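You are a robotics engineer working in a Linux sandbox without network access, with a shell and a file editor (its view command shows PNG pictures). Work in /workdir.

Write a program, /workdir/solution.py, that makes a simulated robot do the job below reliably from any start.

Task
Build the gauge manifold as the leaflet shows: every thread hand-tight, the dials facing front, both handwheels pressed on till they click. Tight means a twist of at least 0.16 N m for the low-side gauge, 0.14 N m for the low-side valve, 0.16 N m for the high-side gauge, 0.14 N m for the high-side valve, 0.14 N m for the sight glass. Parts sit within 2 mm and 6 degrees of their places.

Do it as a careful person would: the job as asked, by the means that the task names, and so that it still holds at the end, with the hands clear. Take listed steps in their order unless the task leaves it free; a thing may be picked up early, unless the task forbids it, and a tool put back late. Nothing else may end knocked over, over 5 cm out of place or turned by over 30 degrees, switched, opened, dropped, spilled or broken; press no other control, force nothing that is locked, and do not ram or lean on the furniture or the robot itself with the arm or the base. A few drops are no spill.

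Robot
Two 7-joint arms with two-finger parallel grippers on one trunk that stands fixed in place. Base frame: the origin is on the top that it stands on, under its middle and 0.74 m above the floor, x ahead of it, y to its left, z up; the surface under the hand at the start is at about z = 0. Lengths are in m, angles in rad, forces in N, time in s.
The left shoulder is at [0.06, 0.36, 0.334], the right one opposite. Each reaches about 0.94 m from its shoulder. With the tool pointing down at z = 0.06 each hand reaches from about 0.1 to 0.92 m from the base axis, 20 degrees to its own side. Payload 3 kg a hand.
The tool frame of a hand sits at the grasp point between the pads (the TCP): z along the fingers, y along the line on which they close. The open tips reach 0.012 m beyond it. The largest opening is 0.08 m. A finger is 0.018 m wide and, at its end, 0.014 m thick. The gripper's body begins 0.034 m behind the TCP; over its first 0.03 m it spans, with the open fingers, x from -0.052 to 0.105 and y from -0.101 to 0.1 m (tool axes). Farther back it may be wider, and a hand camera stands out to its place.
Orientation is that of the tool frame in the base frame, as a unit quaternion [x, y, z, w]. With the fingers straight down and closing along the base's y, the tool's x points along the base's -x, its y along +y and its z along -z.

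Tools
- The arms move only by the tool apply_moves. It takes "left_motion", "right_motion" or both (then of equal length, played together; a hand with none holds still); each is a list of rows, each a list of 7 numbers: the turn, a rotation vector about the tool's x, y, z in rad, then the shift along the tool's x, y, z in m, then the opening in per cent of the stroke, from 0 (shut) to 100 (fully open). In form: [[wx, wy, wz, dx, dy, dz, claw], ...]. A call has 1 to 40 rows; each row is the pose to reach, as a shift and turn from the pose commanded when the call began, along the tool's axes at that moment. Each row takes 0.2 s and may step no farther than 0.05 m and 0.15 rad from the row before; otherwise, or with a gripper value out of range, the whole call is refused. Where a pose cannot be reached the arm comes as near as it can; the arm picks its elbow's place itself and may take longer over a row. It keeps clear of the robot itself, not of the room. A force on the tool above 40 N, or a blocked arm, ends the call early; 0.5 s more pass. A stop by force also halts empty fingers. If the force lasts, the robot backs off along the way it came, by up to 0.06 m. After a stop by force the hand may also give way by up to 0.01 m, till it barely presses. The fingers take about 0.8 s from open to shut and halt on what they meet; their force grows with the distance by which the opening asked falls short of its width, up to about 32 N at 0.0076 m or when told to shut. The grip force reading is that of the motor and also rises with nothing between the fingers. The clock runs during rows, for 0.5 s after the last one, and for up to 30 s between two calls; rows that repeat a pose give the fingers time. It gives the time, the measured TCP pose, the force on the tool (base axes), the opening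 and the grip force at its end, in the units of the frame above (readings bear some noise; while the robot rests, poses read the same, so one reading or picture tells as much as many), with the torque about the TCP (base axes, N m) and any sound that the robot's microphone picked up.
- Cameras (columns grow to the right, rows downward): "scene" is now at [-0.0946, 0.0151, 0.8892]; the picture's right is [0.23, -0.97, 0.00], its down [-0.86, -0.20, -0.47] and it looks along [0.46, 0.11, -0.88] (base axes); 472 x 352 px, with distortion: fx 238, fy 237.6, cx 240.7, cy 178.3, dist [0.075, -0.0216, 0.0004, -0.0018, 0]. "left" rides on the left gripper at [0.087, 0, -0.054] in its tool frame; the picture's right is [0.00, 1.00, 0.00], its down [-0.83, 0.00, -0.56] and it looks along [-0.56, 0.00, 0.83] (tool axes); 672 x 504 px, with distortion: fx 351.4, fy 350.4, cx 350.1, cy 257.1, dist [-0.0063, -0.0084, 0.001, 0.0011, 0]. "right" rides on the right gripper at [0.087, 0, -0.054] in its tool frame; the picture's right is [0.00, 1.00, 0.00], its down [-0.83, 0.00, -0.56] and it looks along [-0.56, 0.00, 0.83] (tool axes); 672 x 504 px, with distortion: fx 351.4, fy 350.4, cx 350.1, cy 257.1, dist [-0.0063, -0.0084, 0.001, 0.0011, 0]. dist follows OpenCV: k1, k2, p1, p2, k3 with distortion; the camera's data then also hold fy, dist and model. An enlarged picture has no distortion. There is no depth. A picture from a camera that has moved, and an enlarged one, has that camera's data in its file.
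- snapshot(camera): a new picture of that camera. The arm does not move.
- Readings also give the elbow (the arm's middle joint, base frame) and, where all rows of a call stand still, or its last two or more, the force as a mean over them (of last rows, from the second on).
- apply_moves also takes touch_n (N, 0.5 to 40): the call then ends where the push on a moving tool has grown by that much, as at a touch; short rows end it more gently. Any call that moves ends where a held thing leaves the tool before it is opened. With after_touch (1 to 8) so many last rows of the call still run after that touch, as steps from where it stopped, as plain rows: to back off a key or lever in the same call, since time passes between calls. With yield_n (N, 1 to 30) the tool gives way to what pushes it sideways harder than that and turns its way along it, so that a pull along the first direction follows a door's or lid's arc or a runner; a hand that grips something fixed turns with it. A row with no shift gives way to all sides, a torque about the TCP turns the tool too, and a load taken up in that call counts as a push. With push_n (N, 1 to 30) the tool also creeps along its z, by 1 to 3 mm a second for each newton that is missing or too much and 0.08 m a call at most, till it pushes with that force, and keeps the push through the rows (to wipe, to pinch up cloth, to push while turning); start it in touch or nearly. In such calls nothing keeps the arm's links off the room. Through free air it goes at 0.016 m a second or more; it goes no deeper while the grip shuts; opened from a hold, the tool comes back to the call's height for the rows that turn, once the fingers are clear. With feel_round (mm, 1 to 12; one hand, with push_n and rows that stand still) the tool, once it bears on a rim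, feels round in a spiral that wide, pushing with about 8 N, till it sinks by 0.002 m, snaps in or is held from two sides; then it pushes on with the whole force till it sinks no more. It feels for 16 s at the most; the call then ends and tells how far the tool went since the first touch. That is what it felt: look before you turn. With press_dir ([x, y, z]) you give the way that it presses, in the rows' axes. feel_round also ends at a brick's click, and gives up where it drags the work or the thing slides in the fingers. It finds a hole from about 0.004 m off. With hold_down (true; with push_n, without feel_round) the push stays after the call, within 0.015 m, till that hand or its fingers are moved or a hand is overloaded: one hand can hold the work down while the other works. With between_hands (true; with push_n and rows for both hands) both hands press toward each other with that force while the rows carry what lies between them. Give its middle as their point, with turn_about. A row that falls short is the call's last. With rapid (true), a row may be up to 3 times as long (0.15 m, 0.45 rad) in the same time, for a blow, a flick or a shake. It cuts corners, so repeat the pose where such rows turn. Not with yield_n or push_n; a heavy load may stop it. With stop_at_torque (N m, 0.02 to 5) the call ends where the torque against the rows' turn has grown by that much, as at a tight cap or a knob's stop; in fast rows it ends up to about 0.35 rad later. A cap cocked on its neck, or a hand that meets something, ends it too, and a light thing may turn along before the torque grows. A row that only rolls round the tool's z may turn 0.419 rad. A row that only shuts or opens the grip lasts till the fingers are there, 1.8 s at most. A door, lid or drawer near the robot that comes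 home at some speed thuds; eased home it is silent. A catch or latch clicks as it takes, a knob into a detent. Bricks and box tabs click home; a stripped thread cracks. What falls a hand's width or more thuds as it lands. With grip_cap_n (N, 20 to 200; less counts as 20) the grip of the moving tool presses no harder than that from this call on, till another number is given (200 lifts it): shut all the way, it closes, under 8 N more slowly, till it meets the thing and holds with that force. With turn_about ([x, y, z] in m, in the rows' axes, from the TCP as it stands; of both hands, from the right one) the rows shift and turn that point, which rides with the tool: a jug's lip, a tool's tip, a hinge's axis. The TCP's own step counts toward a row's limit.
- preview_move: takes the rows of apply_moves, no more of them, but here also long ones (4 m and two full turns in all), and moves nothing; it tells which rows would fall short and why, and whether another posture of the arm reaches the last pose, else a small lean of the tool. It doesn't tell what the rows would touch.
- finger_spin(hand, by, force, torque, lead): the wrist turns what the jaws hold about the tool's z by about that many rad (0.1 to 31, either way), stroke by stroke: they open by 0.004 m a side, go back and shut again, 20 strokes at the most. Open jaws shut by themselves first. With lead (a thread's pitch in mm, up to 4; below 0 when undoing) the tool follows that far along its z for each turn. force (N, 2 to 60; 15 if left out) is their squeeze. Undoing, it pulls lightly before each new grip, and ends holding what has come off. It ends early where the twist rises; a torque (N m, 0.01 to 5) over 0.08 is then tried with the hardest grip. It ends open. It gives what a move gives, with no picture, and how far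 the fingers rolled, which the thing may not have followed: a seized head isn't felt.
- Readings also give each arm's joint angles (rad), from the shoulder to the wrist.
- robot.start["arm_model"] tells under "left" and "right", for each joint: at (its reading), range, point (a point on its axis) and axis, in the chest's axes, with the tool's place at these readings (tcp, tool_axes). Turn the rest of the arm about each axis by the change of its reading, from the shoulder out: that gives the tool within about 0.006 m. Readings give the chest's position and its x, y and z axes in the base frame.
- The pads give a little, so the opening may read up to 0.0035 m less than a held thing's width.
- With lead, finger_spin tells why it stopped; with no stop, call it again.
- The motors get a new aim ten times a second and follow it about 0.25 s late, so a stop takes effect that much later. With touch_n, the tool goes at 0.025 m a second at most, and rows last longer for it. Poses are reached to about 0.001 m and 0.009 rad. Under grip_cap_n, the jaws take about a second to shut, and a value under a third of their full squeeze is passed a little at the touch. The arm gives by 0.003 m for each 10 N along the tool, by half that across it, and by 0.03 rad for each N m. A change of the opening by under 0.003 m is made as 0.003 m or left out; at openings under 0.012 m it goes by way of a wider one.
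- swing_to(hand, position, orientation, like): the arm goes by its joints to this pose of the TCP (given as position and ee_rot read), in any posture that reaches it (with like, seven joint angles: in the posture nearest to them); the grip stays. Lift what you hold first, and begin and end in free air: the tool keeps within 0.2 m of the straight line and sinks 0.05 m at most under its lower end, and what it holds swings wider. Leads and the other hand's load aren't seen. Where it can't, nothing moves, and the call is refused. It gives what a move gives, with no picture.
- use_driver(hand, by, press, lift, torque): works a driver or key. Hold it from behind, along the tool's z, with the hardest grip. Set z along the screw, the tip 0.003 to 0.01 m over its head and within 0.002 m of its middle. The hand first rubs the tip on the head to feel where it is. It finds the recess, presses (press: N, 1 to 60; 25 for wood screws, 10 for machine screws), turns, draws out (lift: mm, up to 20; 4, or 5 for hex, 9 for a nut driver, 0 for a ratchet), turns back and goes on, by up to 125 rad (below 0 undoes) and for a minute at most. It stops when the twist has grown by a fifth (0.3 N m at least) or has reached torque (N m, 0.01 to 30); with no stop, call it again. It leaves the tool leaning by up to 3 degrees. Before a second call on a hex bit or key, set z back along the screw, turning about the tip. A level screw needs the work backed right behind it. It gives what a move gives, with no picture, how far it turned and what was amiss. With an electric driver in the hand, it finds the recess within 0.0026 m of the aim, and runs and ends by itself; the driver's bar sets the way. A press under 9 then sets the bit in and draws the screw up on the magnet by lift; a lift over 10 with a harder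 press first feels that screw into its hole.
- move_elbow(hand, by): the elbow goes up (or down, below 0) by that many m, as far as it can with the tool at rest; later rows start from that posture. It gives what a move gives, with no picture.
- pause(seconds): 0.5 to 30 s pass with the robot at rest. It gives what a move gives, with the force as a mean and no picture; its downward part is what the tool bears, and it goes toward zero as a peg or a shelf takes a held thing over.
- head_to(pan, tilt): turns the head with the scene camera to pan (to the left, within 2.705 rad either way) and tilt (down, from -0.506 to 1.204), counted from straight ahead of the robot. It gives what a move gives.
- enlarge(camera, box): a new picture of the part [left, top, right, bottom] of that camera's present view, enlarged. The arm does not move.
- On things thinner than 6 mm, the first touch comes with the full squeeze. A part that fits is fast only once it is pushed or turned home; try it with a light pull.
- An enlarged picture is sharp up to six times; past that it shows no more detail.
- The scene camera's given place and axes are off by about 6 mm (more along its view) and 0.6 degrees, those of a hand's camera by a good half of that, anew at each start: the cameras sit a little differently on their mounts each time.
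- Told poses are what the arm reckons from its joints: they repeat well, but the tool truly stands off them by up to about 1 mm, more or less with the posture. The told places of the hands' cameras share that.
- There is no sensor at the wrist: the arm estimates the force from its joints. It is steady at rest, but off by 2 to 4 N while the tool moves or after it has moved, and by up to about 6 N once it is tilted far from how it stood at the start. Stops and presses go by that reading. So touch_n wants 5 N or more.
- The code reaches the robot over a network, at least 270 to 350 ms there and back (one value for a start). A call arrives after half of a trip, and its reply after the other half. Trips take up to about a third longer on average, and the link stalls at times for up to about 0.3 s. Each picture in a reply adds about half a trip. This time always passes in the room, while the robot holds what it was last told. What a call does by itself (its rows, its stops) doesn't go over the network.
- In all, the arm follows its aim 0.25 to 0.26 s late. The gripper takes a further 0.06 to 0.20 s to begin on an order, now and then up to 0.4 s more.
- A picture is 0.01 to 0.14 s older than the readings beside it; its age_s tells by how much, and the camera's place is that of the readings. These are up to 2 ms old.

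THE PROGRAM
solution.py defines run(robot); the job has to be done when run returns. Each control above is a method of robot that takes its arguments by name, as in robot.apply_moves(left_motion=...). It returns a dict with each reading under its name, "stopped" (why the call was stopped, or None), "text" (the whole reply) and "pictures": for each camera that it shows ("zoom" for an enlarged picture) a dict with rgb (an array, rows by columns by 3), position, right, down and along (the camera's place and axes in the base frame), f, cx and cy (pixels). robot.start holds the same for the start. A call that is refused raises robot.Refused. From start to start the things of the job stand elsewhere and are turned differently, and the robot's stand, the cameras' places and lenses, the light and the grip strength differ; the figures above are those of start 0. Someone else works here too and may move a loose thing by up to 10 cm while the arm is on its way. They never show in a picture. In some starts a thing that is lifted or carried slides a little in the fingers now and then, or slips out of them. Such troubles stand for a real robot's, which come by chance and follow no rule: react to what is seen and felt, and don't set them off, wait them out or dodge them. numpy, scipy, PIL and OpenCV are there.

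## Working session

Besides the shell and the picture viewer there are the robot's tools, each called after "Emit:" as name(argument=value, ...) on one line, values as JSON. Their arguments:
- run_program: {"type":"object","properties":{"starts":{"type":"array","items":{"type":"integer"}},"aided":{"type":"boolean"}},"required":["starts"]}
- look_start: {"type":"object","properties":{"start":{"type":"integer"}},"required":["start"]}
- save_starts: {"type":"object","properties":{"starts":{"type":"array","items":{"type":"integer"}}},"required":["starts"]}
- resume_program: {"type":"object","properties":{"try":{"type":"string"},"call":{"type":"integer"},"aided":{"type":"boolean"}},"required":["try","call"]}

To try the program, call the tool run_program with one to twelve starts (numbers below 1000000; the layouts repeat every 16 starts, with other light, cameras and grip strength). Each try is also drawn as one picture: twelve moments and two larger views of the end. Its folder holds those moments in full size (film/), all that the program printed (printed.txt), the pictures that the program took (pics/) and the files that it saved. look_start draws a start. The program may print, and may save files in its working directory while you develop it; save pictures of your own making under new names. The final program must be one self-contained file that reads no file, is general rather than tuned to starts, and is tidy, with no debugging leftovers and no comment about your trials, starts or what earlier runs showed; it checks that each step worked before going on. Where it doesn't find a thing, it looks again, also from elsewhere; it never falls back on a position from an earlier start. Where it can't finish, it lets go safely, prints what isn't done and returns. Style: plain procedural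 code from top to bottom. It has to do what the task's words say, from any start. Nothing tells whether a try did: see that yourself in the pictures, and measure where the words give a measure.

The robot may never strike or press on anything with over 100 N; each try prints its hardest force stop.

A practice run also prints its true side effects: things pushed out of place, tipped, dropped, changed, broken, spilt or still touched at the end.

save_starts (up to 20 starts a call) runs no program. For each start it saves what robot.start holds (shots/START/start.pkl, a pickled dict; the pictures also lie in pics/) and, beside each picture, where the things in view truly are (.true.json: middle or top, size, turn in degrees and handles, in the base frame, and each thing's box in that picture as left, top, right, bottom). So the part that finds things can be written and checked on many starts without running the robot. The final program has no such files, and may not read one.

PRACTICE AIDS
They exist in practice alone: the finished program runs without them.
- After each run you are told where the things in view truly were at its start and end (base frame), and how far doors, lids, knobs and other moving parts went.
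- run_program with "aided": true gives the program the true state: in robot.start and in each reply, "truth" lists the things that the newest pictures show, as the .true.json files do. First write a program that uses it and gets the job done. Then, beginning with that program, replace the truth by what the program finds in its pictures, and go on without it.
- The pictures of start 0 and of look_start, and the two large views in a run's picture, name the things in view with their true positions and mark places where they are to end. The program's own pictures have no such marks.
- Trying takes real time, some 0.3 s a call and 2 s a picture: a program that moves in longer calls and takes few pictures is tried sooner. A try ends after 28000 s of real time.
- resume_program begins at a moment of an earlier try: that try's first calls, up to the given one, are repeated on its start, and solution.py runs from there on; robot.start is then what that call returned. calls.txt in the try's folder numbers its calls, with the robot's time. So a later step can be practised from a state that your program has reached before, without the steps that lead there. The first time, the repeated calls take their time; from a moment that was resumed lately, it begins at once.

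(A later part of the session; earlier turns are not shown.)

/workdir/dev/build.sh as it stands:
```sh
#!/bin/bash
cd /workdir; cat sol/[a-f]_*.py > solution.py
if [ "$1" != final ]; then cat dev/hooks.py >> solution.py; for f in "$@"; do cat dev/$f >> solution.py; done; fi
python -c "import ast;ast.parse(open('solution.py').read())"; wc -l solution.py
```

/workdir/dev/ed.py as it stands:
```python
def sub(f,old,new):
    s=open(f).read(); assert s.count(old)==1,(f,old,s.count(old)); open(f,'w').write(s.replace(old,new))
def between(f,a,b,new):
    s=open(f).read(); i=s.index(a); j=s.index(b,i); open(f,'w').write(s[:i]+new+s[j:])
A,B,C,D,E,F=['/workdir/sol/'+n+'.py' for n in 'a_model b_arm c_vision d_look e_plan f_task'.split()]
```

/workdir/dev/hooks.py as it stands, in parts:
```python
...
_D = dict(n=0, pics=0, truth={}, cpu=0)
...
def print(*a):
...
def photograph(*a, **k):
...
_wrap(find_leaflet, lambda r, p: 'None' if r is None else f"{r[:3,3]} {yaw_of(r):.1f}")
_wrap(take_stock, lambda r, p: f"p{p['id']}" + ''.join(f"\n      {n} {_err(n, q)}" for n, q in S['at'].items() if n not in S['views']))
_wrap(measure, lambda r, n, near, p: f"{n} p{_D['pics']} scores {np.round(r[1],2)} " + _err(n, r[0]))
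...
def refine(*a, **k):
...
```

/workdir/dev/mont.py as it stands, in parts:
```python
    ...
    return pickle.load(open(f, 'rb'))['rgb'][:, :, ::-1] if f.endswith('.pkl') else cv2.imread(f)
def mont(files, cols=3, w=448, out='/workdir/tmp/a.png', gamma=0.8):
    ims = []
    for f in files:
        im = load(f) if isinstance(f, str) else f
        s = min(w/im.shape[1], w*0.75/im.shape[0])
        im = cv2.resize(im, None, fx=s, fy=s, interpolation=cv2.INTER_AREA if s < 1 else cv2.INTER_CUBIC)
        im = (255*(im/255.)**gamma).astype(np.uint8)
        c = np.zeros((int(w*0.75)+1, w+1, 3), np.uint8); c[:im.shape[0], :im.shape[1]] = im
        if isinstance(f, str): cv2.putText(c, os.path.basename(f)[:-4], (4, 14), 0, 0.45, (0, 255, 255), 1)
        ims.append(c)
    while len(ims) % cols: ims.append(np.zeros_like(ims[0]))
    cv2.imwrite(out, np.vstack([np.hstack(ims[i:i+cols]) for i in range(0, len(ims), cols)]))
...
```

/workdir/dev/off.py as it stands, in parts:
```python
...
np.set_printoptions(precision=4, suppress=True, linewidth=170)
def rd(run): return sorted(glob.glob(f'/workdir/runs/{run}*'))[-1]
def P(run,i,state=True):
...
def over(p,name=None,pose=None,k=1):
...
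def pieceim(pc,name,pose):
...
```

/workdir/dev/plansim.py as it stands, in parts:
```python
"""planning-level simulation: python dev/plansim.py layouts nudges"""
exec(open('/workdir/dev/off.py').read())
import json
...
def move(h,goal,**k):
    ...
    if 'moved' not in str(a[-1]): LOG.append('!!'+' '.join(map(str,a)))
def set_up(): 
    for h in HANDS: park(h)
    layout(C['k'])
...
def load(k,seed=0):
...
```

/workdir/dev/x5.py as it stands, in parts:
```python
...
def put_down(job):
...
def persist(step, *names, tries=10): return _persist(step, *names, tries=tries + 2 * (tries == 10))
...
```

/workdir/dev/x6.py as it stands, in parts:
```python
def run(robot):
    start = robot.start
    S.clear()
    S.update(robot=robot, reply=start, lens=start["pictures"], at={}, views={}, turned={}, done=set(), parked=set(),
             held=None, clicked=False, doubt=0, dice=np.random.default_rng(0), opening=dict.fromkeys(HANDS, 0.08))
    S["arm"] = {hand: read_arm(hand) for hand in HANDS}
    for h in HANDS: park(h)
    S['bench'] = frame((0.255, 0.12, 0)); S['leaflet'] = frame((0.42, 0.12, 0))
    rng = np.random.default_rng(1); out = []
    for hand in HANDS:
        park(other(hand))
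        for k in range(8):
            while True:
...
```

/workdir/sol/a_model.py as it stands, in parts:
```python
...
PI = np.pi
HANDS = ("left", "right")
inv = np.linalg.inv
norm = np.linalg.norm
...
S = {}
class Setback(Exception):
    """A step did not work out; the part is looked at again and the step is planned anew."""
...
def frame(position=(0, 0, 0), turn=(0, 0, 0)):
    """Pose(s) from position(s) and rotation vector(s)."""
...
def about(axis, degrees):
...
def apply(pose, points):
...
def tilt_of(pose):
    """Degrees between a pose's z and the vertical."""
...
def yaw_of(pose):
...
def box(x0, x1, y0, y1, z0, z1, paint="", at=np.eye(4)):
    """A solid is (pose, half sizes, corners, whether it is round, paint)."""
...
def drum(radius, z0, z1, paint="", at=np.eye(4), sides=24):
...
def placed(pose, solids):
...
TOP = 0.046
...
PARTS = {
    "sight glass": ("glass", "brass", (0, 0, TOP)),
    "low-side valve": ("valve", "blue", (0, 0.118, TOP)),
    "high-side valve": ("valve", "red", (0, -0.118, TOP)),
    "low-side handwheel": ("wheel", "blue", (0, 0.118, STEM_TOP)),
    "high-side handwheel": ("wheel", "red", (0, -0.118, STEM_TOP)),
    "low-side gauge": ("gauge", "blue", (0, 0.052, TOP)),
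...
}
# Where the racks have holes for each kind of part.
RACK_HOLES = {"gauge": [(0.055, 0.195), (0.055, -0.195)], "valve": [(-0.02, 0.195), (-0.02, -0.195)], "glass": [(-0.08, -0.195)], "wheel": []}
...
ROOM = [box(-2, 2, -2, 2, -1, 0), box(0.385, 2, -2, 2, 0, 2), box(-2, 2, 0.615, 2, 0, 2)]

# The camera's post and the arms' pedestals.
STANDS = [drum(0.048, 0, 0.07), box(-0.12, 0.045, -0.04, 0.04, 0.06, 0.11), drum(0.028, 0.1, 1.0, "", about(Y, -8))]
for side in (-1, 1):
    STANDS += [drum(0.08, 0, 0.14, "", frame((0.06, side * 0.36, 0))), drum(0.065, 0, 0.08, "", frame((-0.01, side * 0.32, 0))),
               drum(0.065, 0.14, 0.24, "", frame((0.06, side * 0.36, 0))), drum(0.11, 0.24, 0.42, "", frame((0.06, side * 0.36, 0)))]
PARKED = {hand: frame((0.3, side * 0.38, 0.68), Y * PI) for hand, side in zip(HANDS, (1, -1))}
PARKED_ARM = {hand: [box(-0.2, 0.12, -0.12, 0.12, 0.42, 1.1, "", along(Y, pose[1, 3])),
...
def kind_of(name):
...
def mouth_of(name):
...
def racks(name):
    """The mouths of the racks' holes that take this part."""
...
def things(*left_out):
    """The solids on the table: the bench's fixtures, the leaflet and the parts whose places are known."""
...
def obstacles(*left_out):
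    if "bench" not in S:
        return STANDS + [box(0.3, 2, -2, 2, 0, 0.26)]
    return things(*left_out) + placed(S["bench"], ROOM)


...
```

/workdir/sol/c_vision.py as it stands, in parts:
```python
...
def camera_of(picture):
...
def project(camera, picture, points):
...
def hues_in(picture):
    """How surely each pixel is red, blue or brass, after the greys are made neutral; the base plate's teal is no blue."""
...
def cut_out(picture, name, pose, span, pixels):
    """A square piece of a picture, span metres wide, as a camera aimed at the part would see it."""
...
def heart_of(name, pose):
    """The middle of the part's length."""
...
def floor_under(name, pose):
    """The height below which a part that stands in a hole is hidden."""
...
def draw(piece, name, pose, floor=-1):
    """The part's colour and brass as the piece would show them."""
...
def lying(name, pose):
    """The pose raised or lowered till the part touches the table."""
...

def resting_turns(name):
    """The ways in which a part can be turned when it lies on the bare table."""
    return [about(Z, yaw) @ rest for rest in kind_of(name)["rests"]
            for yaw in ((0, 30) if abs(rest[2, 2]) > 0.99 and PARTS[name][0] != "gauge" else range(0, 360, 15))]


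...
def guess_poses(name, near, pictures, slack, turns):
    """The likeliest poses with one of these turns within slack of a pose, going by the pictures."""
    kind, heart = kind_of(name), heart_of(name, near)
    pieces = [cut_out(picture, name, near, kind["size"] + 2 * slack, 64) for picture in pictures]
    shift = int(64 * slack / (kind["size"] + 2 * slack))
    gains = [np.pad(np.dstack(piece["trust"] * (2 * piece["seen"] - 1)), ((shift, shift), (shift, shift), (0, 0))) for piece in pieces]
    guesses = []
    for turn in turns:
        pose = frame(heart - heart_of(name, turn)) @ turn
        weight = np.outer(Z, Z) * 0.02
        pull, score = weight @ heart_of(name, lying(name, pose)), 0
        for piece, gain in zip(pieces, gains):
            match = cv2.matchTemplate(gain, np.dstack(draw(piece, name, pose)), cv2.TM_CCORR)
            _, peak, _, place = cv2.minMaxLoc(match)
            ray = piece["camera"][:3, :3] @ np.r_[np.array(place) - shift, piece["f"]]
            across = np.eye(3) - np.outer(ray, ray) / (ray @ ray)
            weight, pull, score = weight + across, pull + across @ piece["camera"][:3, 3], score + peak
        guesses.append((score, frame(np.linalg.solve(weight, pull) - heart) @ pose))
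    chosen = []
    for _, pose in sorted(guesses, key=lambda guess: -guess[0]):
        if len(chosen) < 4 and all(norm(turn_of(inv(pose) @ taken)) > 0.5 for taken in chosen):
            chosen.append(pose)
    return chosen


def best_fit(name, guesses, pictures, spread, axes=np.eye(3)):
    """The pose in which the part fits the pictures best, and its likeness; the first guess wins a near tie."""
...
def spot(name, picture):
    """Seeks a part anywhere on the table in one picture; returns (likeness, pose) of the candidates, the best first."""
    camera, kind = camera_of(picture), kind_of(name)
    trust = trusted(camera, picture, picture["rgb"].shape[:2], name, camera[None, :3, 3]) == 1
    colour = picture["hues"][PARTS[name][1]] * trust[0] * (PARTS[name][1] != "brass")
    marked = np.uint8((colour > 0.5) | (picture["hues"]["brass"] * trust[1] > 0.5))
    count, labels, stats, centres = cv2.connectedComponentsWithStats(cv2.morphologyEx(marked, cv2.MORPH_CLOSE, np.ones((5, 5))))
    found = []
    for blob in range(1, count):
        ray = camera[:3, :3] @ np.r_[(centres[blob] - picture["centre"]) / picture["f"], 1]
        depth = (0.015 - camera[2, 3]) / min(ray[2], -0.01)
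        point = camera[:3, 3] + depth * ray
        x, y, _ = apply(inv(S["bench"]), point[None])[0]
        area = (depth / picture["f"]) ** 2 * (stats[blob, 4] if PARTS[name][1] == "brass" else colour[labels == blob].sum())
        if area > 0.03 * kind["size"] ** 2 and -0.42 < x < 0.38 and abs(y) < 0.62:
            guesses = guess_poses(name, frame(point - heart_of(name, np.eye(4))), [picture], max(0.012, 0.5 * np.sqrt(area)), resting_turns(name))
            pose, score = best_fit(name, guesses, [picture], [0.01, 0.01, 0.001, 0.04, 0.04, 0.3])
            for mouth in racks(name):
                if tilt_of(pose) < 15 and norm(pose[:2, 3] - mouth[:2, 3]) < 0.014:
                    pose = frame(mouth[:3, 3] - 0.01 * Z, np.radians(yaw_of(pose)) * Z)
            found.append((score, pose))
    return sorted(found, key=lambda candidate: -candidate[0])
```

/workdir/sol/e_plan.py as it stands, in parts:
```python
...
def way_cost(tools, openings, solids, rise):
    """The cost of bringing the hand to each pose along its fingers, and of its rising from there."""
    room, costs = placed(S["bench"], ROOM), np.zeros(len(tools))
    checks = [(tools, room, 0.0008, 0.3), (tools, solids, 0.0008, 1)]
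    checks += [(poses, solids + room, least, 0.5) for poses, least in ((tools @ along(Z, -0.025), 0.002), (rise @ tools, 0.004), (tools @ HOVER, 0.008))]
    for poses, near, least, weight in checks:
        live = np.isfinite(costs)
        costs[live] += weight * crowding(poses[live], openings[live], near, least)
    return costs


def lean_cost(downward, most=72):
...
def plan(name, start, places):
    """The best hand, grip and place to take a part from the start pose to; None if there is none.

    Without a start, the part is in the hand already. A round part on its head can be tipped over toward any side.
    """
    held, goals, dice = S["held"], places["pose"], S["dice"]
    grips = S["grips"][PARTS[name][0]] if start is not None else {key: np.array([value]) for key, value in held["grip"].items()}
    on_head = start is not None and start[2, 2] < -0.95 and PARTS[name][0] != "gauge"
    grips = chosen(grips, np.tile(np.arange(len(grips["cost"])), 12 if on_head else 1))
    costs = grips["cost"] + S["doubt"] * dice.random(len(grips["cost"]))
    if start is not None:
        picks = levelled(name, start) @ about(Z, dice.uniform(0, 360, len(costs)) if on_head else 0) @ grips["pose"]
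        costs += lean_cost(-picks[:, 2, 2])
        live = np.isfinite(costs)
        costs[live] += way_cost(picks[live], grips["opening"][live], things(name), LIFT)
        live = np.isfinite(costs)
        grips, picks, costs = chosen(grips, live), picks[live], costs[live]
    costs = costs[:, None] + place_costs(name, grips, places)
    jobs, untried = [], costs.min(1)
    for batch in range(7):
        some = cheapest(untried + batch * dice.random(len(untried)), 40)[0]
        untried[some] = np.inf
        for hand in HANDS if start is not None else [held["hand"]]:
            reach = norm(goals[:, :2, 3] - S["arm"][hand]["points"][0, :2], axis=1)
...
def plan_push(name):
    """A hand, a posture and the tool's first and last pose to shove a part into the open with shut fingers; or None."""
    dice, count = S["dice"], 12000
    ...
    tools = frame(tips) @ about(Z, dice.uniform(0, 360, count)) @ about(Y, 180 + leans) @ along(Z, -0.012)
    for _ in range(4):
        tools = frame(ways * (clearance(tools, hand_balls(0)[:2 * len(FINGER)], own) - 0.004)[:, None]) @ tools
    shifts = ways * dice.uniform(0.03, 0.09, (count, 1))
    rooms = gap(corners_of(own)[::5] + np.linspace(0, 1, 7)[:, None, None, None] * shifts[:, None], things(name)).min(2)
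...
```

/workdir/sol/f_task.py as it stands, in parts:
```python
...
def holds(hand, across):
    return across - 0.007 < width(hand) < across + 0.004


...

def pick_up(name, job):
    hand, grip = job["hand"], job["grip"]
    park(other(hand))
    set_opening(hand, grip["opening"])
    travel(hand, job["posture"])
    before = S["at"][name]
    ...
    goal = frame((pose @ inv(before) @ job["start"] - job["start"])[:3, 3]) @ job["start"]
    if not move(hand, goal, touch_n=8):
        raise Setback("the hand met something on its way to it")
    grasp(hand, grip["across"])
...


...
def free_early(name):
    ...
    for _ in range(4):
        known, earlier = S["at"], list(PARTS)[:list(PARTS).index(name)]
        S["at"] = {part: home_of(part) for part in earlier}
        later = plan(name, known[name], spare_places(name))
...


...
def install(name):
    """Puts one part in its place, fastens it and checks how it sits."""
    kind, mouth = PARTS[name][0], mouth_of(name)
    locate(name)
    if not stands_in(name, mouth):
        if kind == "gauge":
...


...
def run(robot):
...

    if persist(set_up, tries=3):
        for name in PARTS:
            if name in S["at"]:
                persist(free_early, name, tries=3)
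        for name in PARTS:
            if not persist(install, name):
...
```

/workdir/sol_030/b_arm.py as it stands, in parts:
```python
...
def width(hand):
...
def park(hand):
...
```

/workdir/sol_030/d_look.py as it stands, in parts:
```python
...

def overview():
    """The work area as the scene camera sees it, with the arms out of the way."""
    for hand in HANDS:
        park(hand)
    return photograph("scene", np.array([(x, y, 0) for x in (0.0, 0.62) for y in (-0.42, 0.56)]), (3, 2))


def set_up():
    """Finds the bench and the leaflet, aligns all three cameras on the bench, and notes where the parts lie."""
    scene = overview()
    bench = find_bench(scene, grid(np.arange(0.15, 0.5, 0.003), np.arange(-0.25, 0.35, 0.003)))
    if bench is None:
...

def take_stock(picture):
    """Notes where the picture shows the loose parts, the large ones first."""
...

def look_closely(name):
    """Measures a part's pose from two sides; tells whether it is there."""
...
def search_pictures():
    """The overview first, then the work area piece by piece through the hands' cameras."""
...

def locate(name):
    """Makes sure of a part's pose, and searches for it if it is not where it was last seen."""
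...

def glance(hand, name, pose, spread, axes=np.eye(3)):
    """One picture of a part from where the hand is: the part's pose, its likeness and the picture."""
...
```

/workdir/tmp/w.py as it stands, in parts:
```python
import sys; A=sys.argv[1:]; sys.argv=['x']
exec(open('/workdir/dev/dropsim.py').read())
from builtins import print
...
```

```bash
cd /workdir && rm -rf sol_031 && cp -r sol sol_031 && cat > tmp/e.py <<'E'
exec(open('/workdir/dev/ed.py').read())
sub(A,'''# The camera's post and the arms' pedestals.
STANDS = [drum(0.048, 0, 0.07), box(-0.12, 0.045, -0.04, 0.04, 0.06, 0.11), drum(0.028, 0.1, 1.0, "", about(Y, -8))]
''','''# The foot of the camera's post and the arms' pedestals; then the post, and the room that the robot keeps round the pedestals.
STANDS = [drum(0.048, 0, 0.07), box(-0.12, 0.045, -0.04, 0.04, 0.06, 0.11)]
''')
sub(A,'''PARKED = {hand''','''KEEP_OFF = [drum(0.028, 0.1, 1.0, "", about(Y, -8))] + [drum(0.104, 0, 0.18, "", frame((0.06, side * 0.36, 0))) for side in (-1, 1)]
PARKED = {hand''')
sub(A,'''        return STANDS + [box(0.3, 2, -2, 2, 0, 0.26)]
    return things(*left_out) + placed(S["bench"], ROOM)
''','''        return STANDS + KEEP_OFF + [box(0.3, 2, -2, 2, 0, 0.26)]
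    return things(*left_out) + placed(S["bench"], ROOM) + KEEP_OFF
''')
sub(A,'''# Where the racks have holes''','''BY_SIZE = sorted(PARTS, key=lambda name: ("gauge", "wheel", "valve", "glass").index(PARTS[name][0]))
# Where the racks have holes''')
sub(E,'room, costs = placed(S["bench"], ROOM), np.zeros(len(tools))','room, costs = placed(S["bench"], ROOM) + KEEP_OFF, np.zeros(len(tools))')
# parts on top of the manifold
sub(C,'''def resting_turns(name):''','''def ground_under(point):
    """The height of what a part at this point would lie on: the manifold or the table."""
    x, y, z = apply(inv(S["bench"]), point[None])[0]
    return TOP if abs(x) < 0.025 and abs(y) < 0.145 and z > TOP else 0


def resting_turns(name):''')
sub(C,'''pull, score = weight @ heart_of(name, lying(name, pose)), 0''','''pull, score = weight @ (heart_of(name, lying(name, pose)) + ground_under(heart) * Z), 0''')
between(C,'''    for blob in range(1, count):
        ray''','''    return sorted(found''','''    for blob, ground in itertools.product(range(1, count), (0, TOP)):
        ray = camera[:3, :3] @ np.r_[(centres[blob] - picture["centre"]) / picture["f"], 1]
        depth = (ground + 0.015 - camera[2, 3]) / min(ray[2], -0.01)
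        point = camera[:3, 3] + depth * ray
        x, y, _ = apply(inv(S["bench"]), point[None])[0]
        area = (depth / picture["f"]) ** 2 * (stats[blob, 4] if PARTS[name][1] == "brass" else colour[labels == blob].sum())
        if area > 0.03 * kind["size"] ** 2 and -0.42 < x < 0.38 and abs(y) < 0.62 and ground == ground_under(point):
            guesses = guess_poses(name, frame(point - heart_of(name, np.eye(4))), [picture], max(0.012, 0.5 * np.sqrt(area)), resting_turns(name))
            pose, score = best_fit(name, guesses, [picture], [0.01, 0.01, 0.001, 0.04, 0.04, 0.3])
            for mouth in racks(name) + [mouth_of(name)]:
                if tilt_of(pose) < 15 and norm(pose[:2, 3] - mouth[:2, 3]) < (0.006 if ground else 0.014):
                    pose = frame(mouth[:3, 3] - kind["sink"] * Z, np.radians(yaw_of(pose)) * Z)
            found.append((score, pose))
''')
between(D,'def overview():','def set_up():','''def overview():
    """The work area as the scene camera sees it, with the arms out of the way."""
    for hand in HANDS:
        park(hand)
    if S["overview"][0] != S["reply"]["time_s"]:
        picture = photograph("scene", np.array([(x, y, 0) for x in (0.0, 0.62) for y in (-0.42, 0.56)]), (3, 2))
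        S["overview"] = S["reply"]["time_s"], picture
    return S["overview"][1]


''')
between(D,'def take_stock(picture):','def look_closely(name):','''def presence(name, picture):
    """How well the picture shows a part where it was last seen, and what share of it would be in view there."""
    pose, size = S["at"][name], kind_of(name)["size"]
    piece = cut_out(picture, name, pose, 1.15 * size, 80)
    model = draw(piece, name, pose, floor_under(name, pose))
    seen, scores = refine(name, pose, [picture], [0.001] * 3 + [0.02] * 3)
    return scores[0] * (norm(heart_of(name, seen) - heart_of(name, pose)) < 0.005), (model * piece["trust"]).sum() / model.sum()


def take_stock(picture):
    """Notes where the picture shows the loose parts, the large ones first, and forgets places that it shows empty."""
    for name in BY_SIZE:
        score, in_view = presence(name, picture) if name in S["at"] else (0, 1)
        if name in S["done"] or score > 0.7:
            continue
        found = spot(name, picture)
        if found and found[0][0] > max(score + 0.1, 0.55):
            S["at"][name] = found[0][1]
            S["views"].pop(name, None)
        elif score < 0.4 and in_view > 0.5:
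            S["at"].pop(name, None)
            S["views"].pop(name, None)


''')
between(D,'def locate(name):','def glance(','''def seek(name):
    """Searches for a part and measures its pose; tells whether it was found."""
    for picture in search_pictures():
        S["at"].pop(name, None)
        if picture["camera"] == "scene":
            take_stock(picture)
        for score, pose in spot(name, picture)[:2]:
            S["at"][name] = pose
            if score > 0.4 and look_closely(name):
                return True
        S["at"].pop(name, None)
    return False


def locate(name):
    """Makes sure of a part's pose, and searches for it if it is not where it was last seen."""
    if not (name in S["views"] or name in S["at"] and look_closely(name) or seek(name)):
        raise Setback("it is not to be found")


def survey():
    """Brings the places of all loose parts up to date, so that the arms can keep clear of them."""
    take_stock(overview())
    for name in BY_SIZE:
        if name not in S["at"]:
            seek(name)


''')
sub(E,'''        costs += lean_cost(-picks[:, 2, 2])
        live''','''        costs += lean_cost(-picks[:, 2, 2])
        for change in (inv(failed) @ picks for failed in S["tried"]):
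            costs += 3 * ((norm(change[:, :3, 3], axis=1) < 0.03) & (change[:, 2, 2] > 0.96) & (np.abs(change[:, 1, 1]) > 0.9))
        live''')
sub(E,'''    Without a start, the part is in the hand already. A round part on its head can be tipped over toward any side.
''','''    Without a start, the part is in the hand already. A round part on its head can be tipped over toward any side.
    Grips like those that have just failed cost more.
''')
sub(F,'across - 0.007 < width(hand)','across - 0.0045 < width(hand)')
sub(F,'''    if not move(hand, goal, touch_n=8):
        raise Setback("the hand met something on its way to it")''','''    S["tried"].append(goal)
    if not move(hand, goal, touch_n=8):
        raise Setback("the hand could not get to it")''')
sub(F,'''    pick_up(name, job)
    return put_down(job)
''','''    pick_up(name, job)
    pose = put_down(job)
    S["tried"].clear()
    return pose
''')
sub(F,'''    for _ in range(4):
        known, earlier = S["at"]''','''    for _ in range(4):
        survey()
        known, earlier = S["at"]''')
sub(F,'''    kind, mouth = PARTS[name][0], mouth_of(name)
    locate(name)''','''    kind, mouth = PARTS[name][0], mouth_of(name)
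    survey()
    locate(name)''')
sub(F,'''        for name in PARTS:
            if name in S["at"]:
                persist(free_early, name, tries=3)
''','''        for name in PARTS:
            persist(free_early, name, tries=3)
''')
sub(F,'''        known, earlier = S["at"], list(PARTS)[:list(PARTS).index(name)]
''','''        if name not in S["at"]:
            return
        known, earlier = S["at"], list(PARTS)[:list(PARTS).index(name)]
''')
sub(F,'''done=set(), parked=set(),
             held=None, clicked=False, doubt=0, dice''','''done=set(), parked=set(), tried=[],
             held=None, overview=(None, None), clicked=False, doubt=0, dice''')
E
python tmp/e.py && grep -n "tried\|S.update" dev/*.py dev/*.sh | head; cat dev/reg.sh dev/sim.sh dev/drop.sh
```

```text
dev/base0.py:59:    LENS.update(robot.start['pictures'].get('left', {}))
dev/dropsim.py:26:    S.update(robot=None,reply=start,lens=start['pictures'],at={},views={},turned={},done=set(),parked=set(),held=None,clicked=False,doubt=0,dice=np.random.default_rng(0),opening=dict.fromkeys(HANDS,0.08))
dev/off.py:10:    if state: S.update({k:v for k,v in p['state'].items() if v is not None}); S['held']=p['state']['held']; S['views']={}
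dev/off.py:24:    S.update(doubt=0,dice=np.random.default_rng(0),parked=set(HANDS),grips={k:make_grips(k) for k in KINDS})
dev/plansim.py:74:    st,loc=pickle.load(open(f'/workdir/tmp/fail{k}_{seed}.pkl','rb')); S.update(st); S['grips']={k:make_grips(k) for k in KINDS}; return loc
dev/x6.py:5:    S.update(robot=robot, reply=start, lens=start["pictures"], at={}, views={}, turned={}, done=set(), parked=set(),
#!/bin/bash
cd /workdir; export OMP_NUM_THREADS=1 OPENBLAS_NUM_THREADS=1
timeout 570 python dev/reg.py 0 2 "$1" > tmp/g0.txt 2>&1 & timeout 570 python dev/reg.py 1 2 "$1" > tmp/g1.txt 2>&1; wait; cat tmp/g0.txt tmp/g1.txt | sort -k2 > tmp/g.txt; wc -l < tmp/g.txt; grep -c BAD tmp/g.txt
#!/bin/bash
cd /workdir; export OMP_NUM_THREADS=1 OPENBLAS_NUM_THREADS=1; python dev/plansim.py "range(8)" $1 > tmp/s1.txt 2>&1 &  python dev/plansim.py "range(8,16)" $1 > tmp/s2.txt 2>&1; wait
cat tmp/s1.txt tmp/s2.txt | python -c "
import sys,re
for l in sys.stdin: print(re.sub(r'(!![^!]*)\1+',r'\1x',l.rstrip().replace('-side',''))[:330])"
#!/bin/bash
cd /workdir; export OMP_NUM_THREADS=1 OPENBLAS_NUM_THREADS=1
timeout 570 python dev/dropsim.py "list($1)[::2]" > tmp/d0.txt 2>&1 & timeout 570 python dev/dropsim.py "list($1)[1::2]" > tmp/d1.txt 2>&1; wait; cat tmp/d0.txt tmp/d1.txt | sort -n > tmp/d.txt; wc -l < tmp/d.txt; grep -c FAIL tmp/d.txt
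```

```bash
cd /workdir && cat > tmp/e.py <<'E'
exec(open('/workdir/dev/ed.py').read())
sub(D,'''    for name in BY_SIZE:
        score, in_view = presence(name, picture) if name in S["at"] else (0, 1)
        if name in S["done"] or score > 0.7:
            continue
''','''    for name in (name for name in BY_SIZE if name not in S["done"]):
        score, in_view = presence(name, picture) if name in S["at"] else (0, 1)
        if score > 0.7:
            continue
''')
sub('/workdir/dev/off.py',"S.update(doubt=0,","S.update(doubt=0,tried=[],")
sub('/workdir/dev/dropsim.py',"held=None,clicked=False,","held=None,tried=[],clicked=False,")
E
python tmp/e.py; cat > tmp/stock.py <<'E'
exec(open('/workdir/dev/off.py').read())
k=int(sys.argv[1]); n=0
for d in sorted(glob.glob('/workdir/runs/03[01]*'))[k::2]:
    run=d.split('/')[-1]
    for f in sorted(glob.glob(d+'/p*.pkl'))[1:]:
        q=pickle.load(open(f,'rb'))
        if q['camera']!='scene': continue
        p=P(run,int(f[-7:-4])); S['at']=dict(S['at']); before=dict(S['at']); t=time.time()
        pr={n:presence(n,p) for n in S['at'] if n not in S['done']}
        take_stock(p); out=[]
        for n in PARTS:
            if n in S['done']: continue
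            tr=p['truth'].get(n); e=norm(heart_of(n,S['at'][n])-tr['centre'])*1000 if n in S['at'] and tr else None
            if e is None or e>6 or n in pr and pr[n][0]<0.8: out.append(f"{n}: err {e and round(e)} pres {np.round(pr.get(n,0),2)} truth {tr and (tr['centre'],tr['tilt'])}")
        print(run,f[-7:-4],f'{time.time()-t:.0f}s',' | '.join(out),flush=True)
E
export OMP_NUM_THREADS=1 OPENBLAS_NUM_THREADS=1; (timeout 560 python tmp/stock.py 0 > tmp/k0.txt 2>&1 & timeout 560 python tmp/stock.py 1 > tmp/k1.txt 2>&1; wait); cat tmp/k0.txt tmp/k1.txt | sed 's/-side//g' | cut -c1-260
```

```text
030_start22 015 1s 
030_start22 026 1s 
030_start22 041 1s 
030_start22 073 1s low gauge: err 21 pres 0 truth ([0.387, 0.361, 0.029], 90)
030_start24 022 1s 
030_start24 079 0s high gauge: err 22 pres 0 truth ([0.499, -0.142, 0.045], 171)
031_start35 013 1s high gauge: err 15 pres [0.82 0.93] truth ([0.435, -0.002, 0.026], 98)
031_start35 017 1s high gauge: err 15 pres [0.83 0.93] truth ([0.435, -0.002, 0.026], 98)
031_start35 028 1s high gauge: err 15 pres [0.83 0.93] truth ([0.435, -0.002, 0.026], 98)
031_start35 032 1s high gauge: err 15 pres [0.83 0.93] truth ([0.435, -0.002, 0.026], 98)
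031_start35 043 1s high gauge: err 0 pres [0. 1.] truth ([0.428, 0.004, 0.013], 90)
031_start35 047 1s 
031_start35 058 1s 
031_start35 062 1s 
031_start35 073 0s high handwheel: err None pres 0 truth ([0.338, 0.083, 0.054], 180)
031_start35 083 0s high handwheel: err None pres 0 truth ([0.338, 0.083, 0.054], 180)
031_start35 088 1s high handwheel: err 13 pres 0 truth ([0.357, 0.042, 0.054], 180)
031_start35 092 1s high handwheel: err 58 pres 0 truth ([0.356, 0.042, 0.124], 180)
031_start35 107 1s 
031_start35 111 1s 
031_start35 115 1s low gauge: err 26 pres 0 truth ([0.406, 0.293, 0.028], 106)
031_start35 119 1s low gauge: err 13 pres 0 truth ([0.447, 0.279, 0.023], 88)
031_start35 123 1s 
031_start35 127 1s 
031_start35 144 0s 
031_start35 148 0s high gauge: err 7 pres 0 truth ([0.417, 0.043, 0.018], 88)
031_start43 013 4s 
031_start43 021 3s 
031_start43 029 3s 
031_start43 038 3s 
030_start28 022 1s 
030_start28 083 0s 
031_start32 020 1s 
031_start32 028 1s 
031_start32 032 1s 
031_start32 051 1s 
031_start32 067 1s 
031_start39 020 1s 
031_start39 028 1s 
031_start39 040 1s 
031_start39 053 2s high gauge: err 34 pres 0 truth ([0.411, 0.264, 0.052], 0)
031_start39 071 1s low gauge: err 19 pres [0.98 0.65] truth ([0.406, 0.309, 0.013], 90) | high gauge: err 34 pres [0.99 0.38] truth ([0.411, 0.264, 0.052], 0)
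031_start39 075 1s low gauge: err 21 pres [0.99 0.64] truth ([0.406, 0.309, 0.013], 90) | high gauge: err 34 pres [0.99 0.37] truth ([0.411, 0.264, 0.052], 0)
031_start39 086 1s low gauge: err 21 pres [0.98 0.64] truth ([0.406, 0.309, 0.013], 90) | high gauge: err 34 pres [0.99 0.37] truth ([0.411, 0.264, 0.052], 0)
031_start39 094 1s low gauge: err 21 pres [0.98 0.64] truth ([0.406, 0.309, 0.013], 90) | high gauge: err 34 pres [0.99 0.37] truth ([0.411, 0.264, 0.052], 0)
031_start39 116 1s high gauge: err 11 pres [0.37 0.54] truth ([0.407, 0.255, 0.052], 15)
031_start39 124 1s high gauge: err 10 pres [0.76 1.  ] truth ([0.407, 0.255, 0.052], 15)
```

```bash
cd /workdir && cat > tmp/q.py <<'E'
exec(open('/workdir/dev/off.py').read())
n='high-side handwheel'; ims=[]
for i in (73,88):
    p=P('031_start35',i); r=spot(n,p); print([(round(s,2),heart_of(n,q).round(3).tolist(),round(tilt_of(q))) for s,q in r], p['truth'][n]['centre'])
    c=np.array(p['truth'][n]['centre']); q=frame(c+0.008*Z,Y*PI); px=project(camera_of(p),p,c).astype(int)
    print('true pose', refine(n,q,[p],[0.002]*3+[0.02]*3)[1])
    ims.append(np.hstack([cv2.resize(p['rgb'][px[1]-50:px[1]+50,px[0]-50:px[0]+50,::-1],(240,240)),pieceim(cut_out(p,n,q,0.06,80),n,q)]))
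cv2.imwrite('/workdir/tmp/a.png',np.vstack(ims))
E
python tmp/q.py
```

```text
[] [0.338, 0.083, 0.054]
true pose [np.float32(0.9405628)]
[(np.float32(0.94), [0.352, 0.043, 0.066], 106), (np.float32(0.87), [0.385, 0.039, 0.02], 103)] [0.357, 0.042, 0.054]
true pose [np.float32(0.95024383)]
```

View /workdir/tmp/a.png

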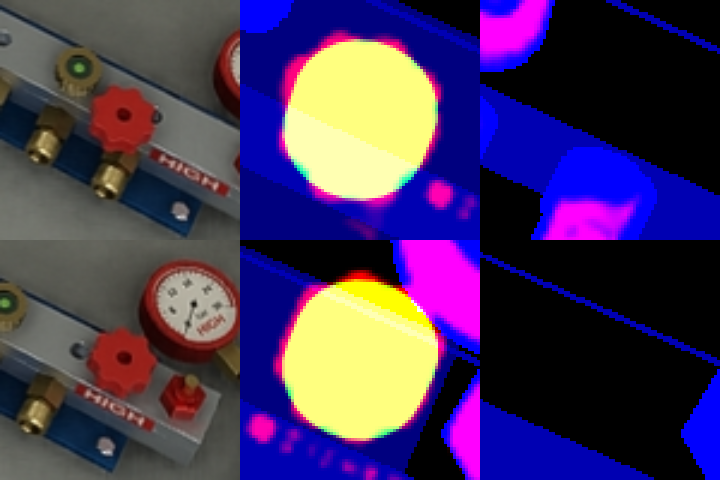

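```bash
cd /workdir && cat > tmp/e.py <<'E'
exec(open('/workdir/dev/ed.py').read())
sub(C,'name, camera[None, :3, 3]) == 1','name, camera[None, :3, 3]) > 0.4')
between(D,'def survey():','def glance(','''def survey():
    """Brings the places of all loose parts up to date, so that the arms can keep clear of them; the tall gauges are measured."""
    take_stock(overview())
    for name in BY_SIZE:
        if name not in S["at"] or PARTS[name][0] == "gauge" and name not in S["views"] and not look_closely(name):
            seek(name)


''')
E
python tmp/e.py; export OMP_NUM_THREADS=1 OPENBLAS_NUM_THREADS=1; (timeout 560 python tmp/stock.py 0 > tmp/k0.txt 2>&1 & timeout 560 python tmp/stock.py 1 > tmp/k1.txt 2>&1; wait); cat tmp/k0.txt tmp/k1.txt | sed 's/-side//g' | cut -c1-260 | grep -v "gauge: err\|s $"
cat > tmp/first.py <<'E'
exec(open('/workdir/dev/off.py').read())
k=int(sys.argv[1])
for d in sorted(glob.glob('/workdir/runs/02[6-9]*')+glob.glob('/workdir/runs/03[01]*'))[k::2]:
    run=d.split('/')[-1]
    try: P(run,10)
    except Exception as e: continue
    q=pickle.load(open(d+'/p001.pkl','rb')); q['hues']=hues_in(q); S['at']={}; S['done']=set(); S['held']=None; take_stock(q); out=[]
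    for n in PARTS:
        tr=q['truth'].get(n); e=norm(heart_of(n,S['at'][n])-tr['centre'])*1000 if n in S['at'] and tr else None
        pr=presence(n,q) if n in S['at'] else 0
        if e is None or e>5 or pr[0]<0.8: out.append(f"{n}: err {e and round(e)} pres {np.round(pr,2)} truth {tr and (tr['centre'],tr['tilt'])}")
    print(run,' | '.join(out),flush=True)
E
(timeout 400 python tmp/first.py 0 > tmp/k0.txt 2>&1 & timeout 400 python tmp/first.py 1 > tmp/k1.txt 2>&1; wait); cat tmp/k0.txt tmp/k1.txt | sed 's/-side//g' | cut -c1-260
```

```text
031_start35 092 1s high handwheel: err 70 pres 0 truth ([0.356, 0.042, 0.124], 180)
026_start3 high valve: err 6 pres [0.86 0.47] truth ([0.464, -0.018, 0.011], 90) | high gauge: err 15 pres [0.83 0.92] truth ([0.435, -0.002, 0.026], 98)
027_start0 
027_start11 
027_start5 
028_start3 high valve: err 6 pres [0.86 0.47] truth ([0.464, -0.018, 0.011], 90) | high gauge: err 15 pres [0.83 0.92] truth ([0.435, -0.002, 0.026], 98)
029_start1 
029_start21 
029_start27 
030_start22 
030_start24 sight glass: err 6 pres [0.85 1.  ] truth ([0.366, -0.163, 0.011], 0)
030_start29 
030_start31 
031_start35 sight glass: err 8 pres [0.88 1.  ] truth ([0.49, -0.138, 0.011], 0) | high gauge: err 15 pres [0.82 0.93] truth ([0.435, -0.002, 0.026], 98)
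031_start43 
026_start9 sight glass: err 5 pres [0.87 1.  ] truth ([0.352, -0.032, 0.011], 0) | high handwheel: err 3 pres [0.79 1.  ] truth ([0.104, 0.0, 0.008], 0) | low gauge: err 29 pres [0.98 0.42] truth ([0.306, 0.232, 0.046], 0)
027_start10 low gauge: err 6 pres [0.97 0.86] truth ([0.363, 0.119, 0.019], 96)
027_start3 high valve: err 6 pres [0.86 0.47] truth ([0.464, -0.018, 0.011], 90) | high gauge: err 15 pres [0.83 0.92] truth ([0.435, -0.002, 0.026], 98)
027_start8 
028_start9 sight glass: err 5 pres [0.87 1.  ] truth ([0.352, -0.032, 0.011], 0) | high handwheel: err 3 pres [0.79 1.  ] truth ([0.104, 0.0, 0.008], 0) | low gauge: err 30 pres [0.98 0.42] truth ([0.306, 0.232, 0.046], 0)
029_start2 sight glass: err 11 pres [0.9  0.85] truth ([0.432, -0.032, 0.011], 0) | low valve: err 7 pres [0.93 1.  ] truth ([0.18, 0.143, 0.011], 90) | high valve: err 53 pres [0.83 0.37] truth ([0.253, 0.087, 0.011], 90) | low handwheel: err 6 pres [0.93 1. 
029_start24 sight glass: err 6 pres [0.85 1.  ] truth ([0.366, -0.163, 0.011], 0)
029_start4 
030_start23 
030_start28 
030_start30 
031_start32 
031_start39 
```

```bash
cd /workdir && cat > tmp/q.py <<'E'
exec(open('/workdir/dev/off.py').read())
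ims=[]
for run,n in (('029_start2','high-side valve'),('028_start9','low-side gauge')):
    run=[d for d in glob.glob('/workdir/runs/*') if d.endswith(run)][0].split('/')[-1]
    rd=lambda r:'/workdir/runs/'+r
    P(run,10); p=pickle.load(open(rd(run)+'/p001.pkl','rb')); p['hues']=hues_in(p); S['at']={}; S['done']=set(); take_stock(p); S['at'].pop(n)
    r=spot(n,p); print([(round(float(s),2),heart_of(n,q).round(3).tolist(),round(tilt_of(q))) for s,q in r], p['truth'][n]['centre'],S['bench'][:3,3])
    c=np.array(p['truth'][n]['centre']); px=project(camera_of(p),p,c).astype(int)
    ims.append(cv2.resize(over(p,n,r[0][1])[max(px[1]-80,0):px[1]+80,px[0]-80:px[0]+80],(400,400)))
cv2.imwrite('/workdir/tmp/a.png',np.hstack(ims))
E
python tmp/q.py
```

```text
[(0.89, [0.253, 0.087, 0.011], 88)] [0.253, 0.087, 0.011] [0.355 0.07  0.   ]
[(0.97, [0.316, 0.25, 0.025], 64)] [0.306, 0.232, 0.046] [0.2548 0.0701 0.    ]
```

View /workdir/tmp/a.png

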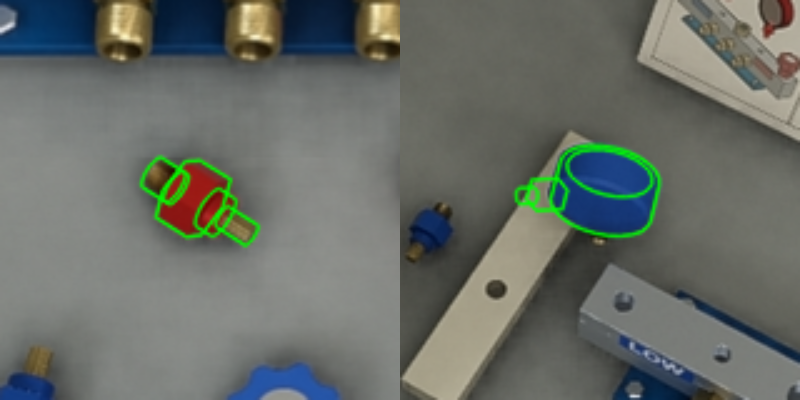

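```bash
cd /workdir && cat > tmp/e.py <<'E'
exec(open('/workdir/dev/ed.py').read())
sub(C,'found.append((score, pose))','found.append((score - 0.08 * bool(ground), pose))')
sub('/workdir/dev/off.py',"def rd(run): return sorted(","def rd(run): return f'/workdir/runs/{run}' if glob.glob(f'/workdir/runs/{run}') else sorted(")
sub('/workdir/dev/hooks.py',"for n, q in S['at'].items() if n not in S['views']))","for n, q in S['at'].items() if n not in S['views'] and (n not in _D['truth'] or norm(heart_of(n, q) - _D['truth'][n]['centre']) > 0.005)) + ''.join(f' MISSING {n}' for n in PARTS if n not in S['at']))")
E
python tmp/e.py; dev/build.sh x5.py
```

```text
1771 solution.py
```

Emit:
run_program(starts=[43,32,41,38], aided=true)

```text
start 43: the program ran to its end; ended at 1942 s after 960 calls; force stops 0; side effects: none; picture: runs/033_start43/film.png
truly, at the start (base frame, m): sight glass middle [0.334, 0.068, 0.011], turned 170.0 degrees; low-side valve middle [0.065, 0.127, 0.011], turned -87.0 degrees; high-side valve middle [0.12, 0.059, 0.011], turned 170.0 degrees; low-side handwheel middle [0.156, 0.173, 0.008], turned 159.0 degrees; high-side handwheel middle [0.146, -0.02, 0.008], turned 14.0 degrees; low-side gauge middle [0.295, 0.28, 0.046], turned -54.0 degrees; high-side gauge middle [0.31, -0.075, 0.052], turned -90.0 degrees; leaflet middle [0.5, 0.192, 0.133], turned -91.0 degrees; hose chart middle [0.539, -0.5, 0.133], turned -90.0 degrees; blue coupling middle [0.252, -0.313, 0.008], turned -173.0 degrees; green coupling middle [0.207, -0.228, 0.008], turned -173.0 degrees
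truly, at the end (base frame, m): sight glass middle [0.255, 0.12, 0.048], turned -124.0 degrees; high-side valve middle [0.255, 0.002, 0.056], turned 107.0 degrees; low-side handwheel middle [0.255, 0.238, 0.074], turned -114.0 degrees; high-side handwheel middle [0.255, 0.002, 0.074], turned 4.0 degrees; low-side gauge middle [0.255, 0.172, 0.082], turned -89.0 degrees; high-side gauge middle [0.255, 0.068, 0.082], turned -89.0 degrees
The gauge manifold is built.

start 32: the program ran to its end; ended at 832 s after 323 calls; force stops 0; side effects: none; picture: runs/033_start32/film.png
truly, at the start (base frame, m): sight glass middle [0.256, -0.192, 0.011], turned -19.0 degrees; low-side valve middle [0.349, 0.123, 0.011], turned -58.0 degrees; high-side valve middle [0.106, 0.148, 0.011], turned -44.0 degrees; low-side handwheel middle [0.129, 0.219, 0.008], turned -48.0 degrees; high-side handwheel middle [0.145, 0.016, 0.008], turned 65.0 degrees; low-side gauge middle [0.389, 0.4, 0.013], turned 67.0 degrees; high-side gauge middle [0.323, -0.028, 0.013], turned -110.0 degrees; leaflet middle [0.518, 0.118, 0.133], turned -88.0 degrees; hose chart middle [0.539, -0.5, 0.133], turned -90.0 degrees; blue coupling middle [0.252, -0.313, 0.008], turned -173.0 degrees; green coupling middle [0.207, -0.228, 0.008], turned -173.0 degrees
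truly, at the end (base frame, m): sight glass middle [0.264, -0.254, 0.014], turned 3.0 degrees; low-side valve middle [0.352, 0.123, 0.011], turned -61.0 degrees; high-side valve middle [0.106, 0.148, 0.011], turned -44.0 degrees; low-side handwheel middle [0.379, -0.015, 0.008], turned -116.0 degrees; high-side handwheel middle [0.368, 0.209, 0.008], turned -60.0 degrees; low-side gauge middle [0.389, 0.4, 0.013], turned 67.0 degrees; high-side gauge middle [0.345, 0.04, 0.013], turned -100.0 degrees
Not done: sight glass, low-side valve, high-side valve, low-side handwheel, high-side handwheel, low-side gauge, high-side gauge

start 41: the program ran to its end; ended at 1644 s after 777 calls; force stops 0; side effects: none; picture: runs/033_start41/film.png
truly, at the start (base frame, m): sight glass middle [0.352, -0.032, 0.011], turned -21.0 degrees; low-side valve middle [0.248, 0.323, 0.011], turned -179.0 degrees; high-side valve middle [0.075, -0.145, 0.011], turned 64.0 degrees; low-side handwheel middle [0.118, 0.15, 0.008], turned -75.0 degrees; high-side handwheel middle [0.104, 0.0, 0.008], turned -108.0 degrees; low-side gauge middle [0.306, 0.232, 0.046], turned 105.0 degrees; high-side gauge middle [0.31, -0.125, 0.052], turned -90.0 degrees; leaflet middle [0.527, 0.066, 0.133], turned -90.0 degrees; hose chart middle [0.539, -0.55, 0.133], turned -90.0 degrees; blue coupling middle [0.252, -0.362, 0.008], turned -173.0 degrees; green coupling middle [0.207, -0.277, 0.008], turned -173.0 degrees; red coupling middle [0.162, -0.342, 0.008], turned -173.0 degrees; yellow coupling middle [0.117, -0.232, 0.008], turned -173.0 degrees
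truly, at the end (base frame, m): sight glass middle [0.255, 0.07, 0.048], turned 26.0 degrees; high-side valve middle [0.255, -0.048, 0.056], turned 40.0 degrees; low-side handwheel middle [0.255, 0.188, 0.074], turned -134.0 degrees; high-side handwheel middle [0.255, -0.048, 0.074], turned -105.0 degrees; low-side gauge middle [0.255, 0.122, 0.082], turned -89.0 degrees; high-side gauge middle [0.255, 0.018, 0.082], turned -88.0 degrees
The gauge manifold is built.

start 38: the program ran to its end; ended at 1308 s after 577 calls; force stops 0; side effects: none; picture: runs/033_start38/film.png
truly, at the start (base frame, m): sight glass middle [0.306, 0.044, 0.011], turned -80.0 degrees; low-side valve middle [0.136, 0.131, 0.011], turned 136.0 degrees; high-side valve middle [0.427, 0.061, 0.011], turned -147.0 degrees; low-side handwheel middle [0.255, 0.208, 0.008], turned 102.0 degrees; high-side handwheel middle [0.223, 0.079, 0.008], turned -153.0 degrees; low-side gauge middle [0.404, 0.33, 0.046], turned 104.0 degrees; high-side gauge middle [0.41, -0.025, 0.052], turned -90.0 degrees; leaflet middle [0.598, 0.123, 0.133], turned -88.0 degrees; hose chart middle [0.639, -0.45, 0.133], turned -90.0 degrees; blue coupling middle [0.352, -0.263, 0.008], turned -173.0 degrees; green coupling middle [0.307, -0.178, 0.008], turned -173.0 degrees
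truly, at the end (base frame, m): sight glass middle [0.315, 0.147, 0.024], turned 74.0 degrees; low-side valve middle [0.136, 0.131, 0.011], turned 136.0 degrees; high-side valve middle [0.427, 0.061, 0.011], turned -147.0 degrees; low-side handwheel middle [0.255, 0.208, 0.008], turned 102.0 degrees; high-side handwheel middle [0.223, 0.079, 0.008], turned -153.0 degrees; low-side gauge middle [0.404, 0.33, 0.046], turned 104.0 degrees; high-side gauge middle [0.41, -0.025, 0.052], turned -90.0 degrees
Not done: sight glass, low-side valve, high-side valve, low-side handwheel, high-side handwheel, low-side gauge, high-side gauge
```

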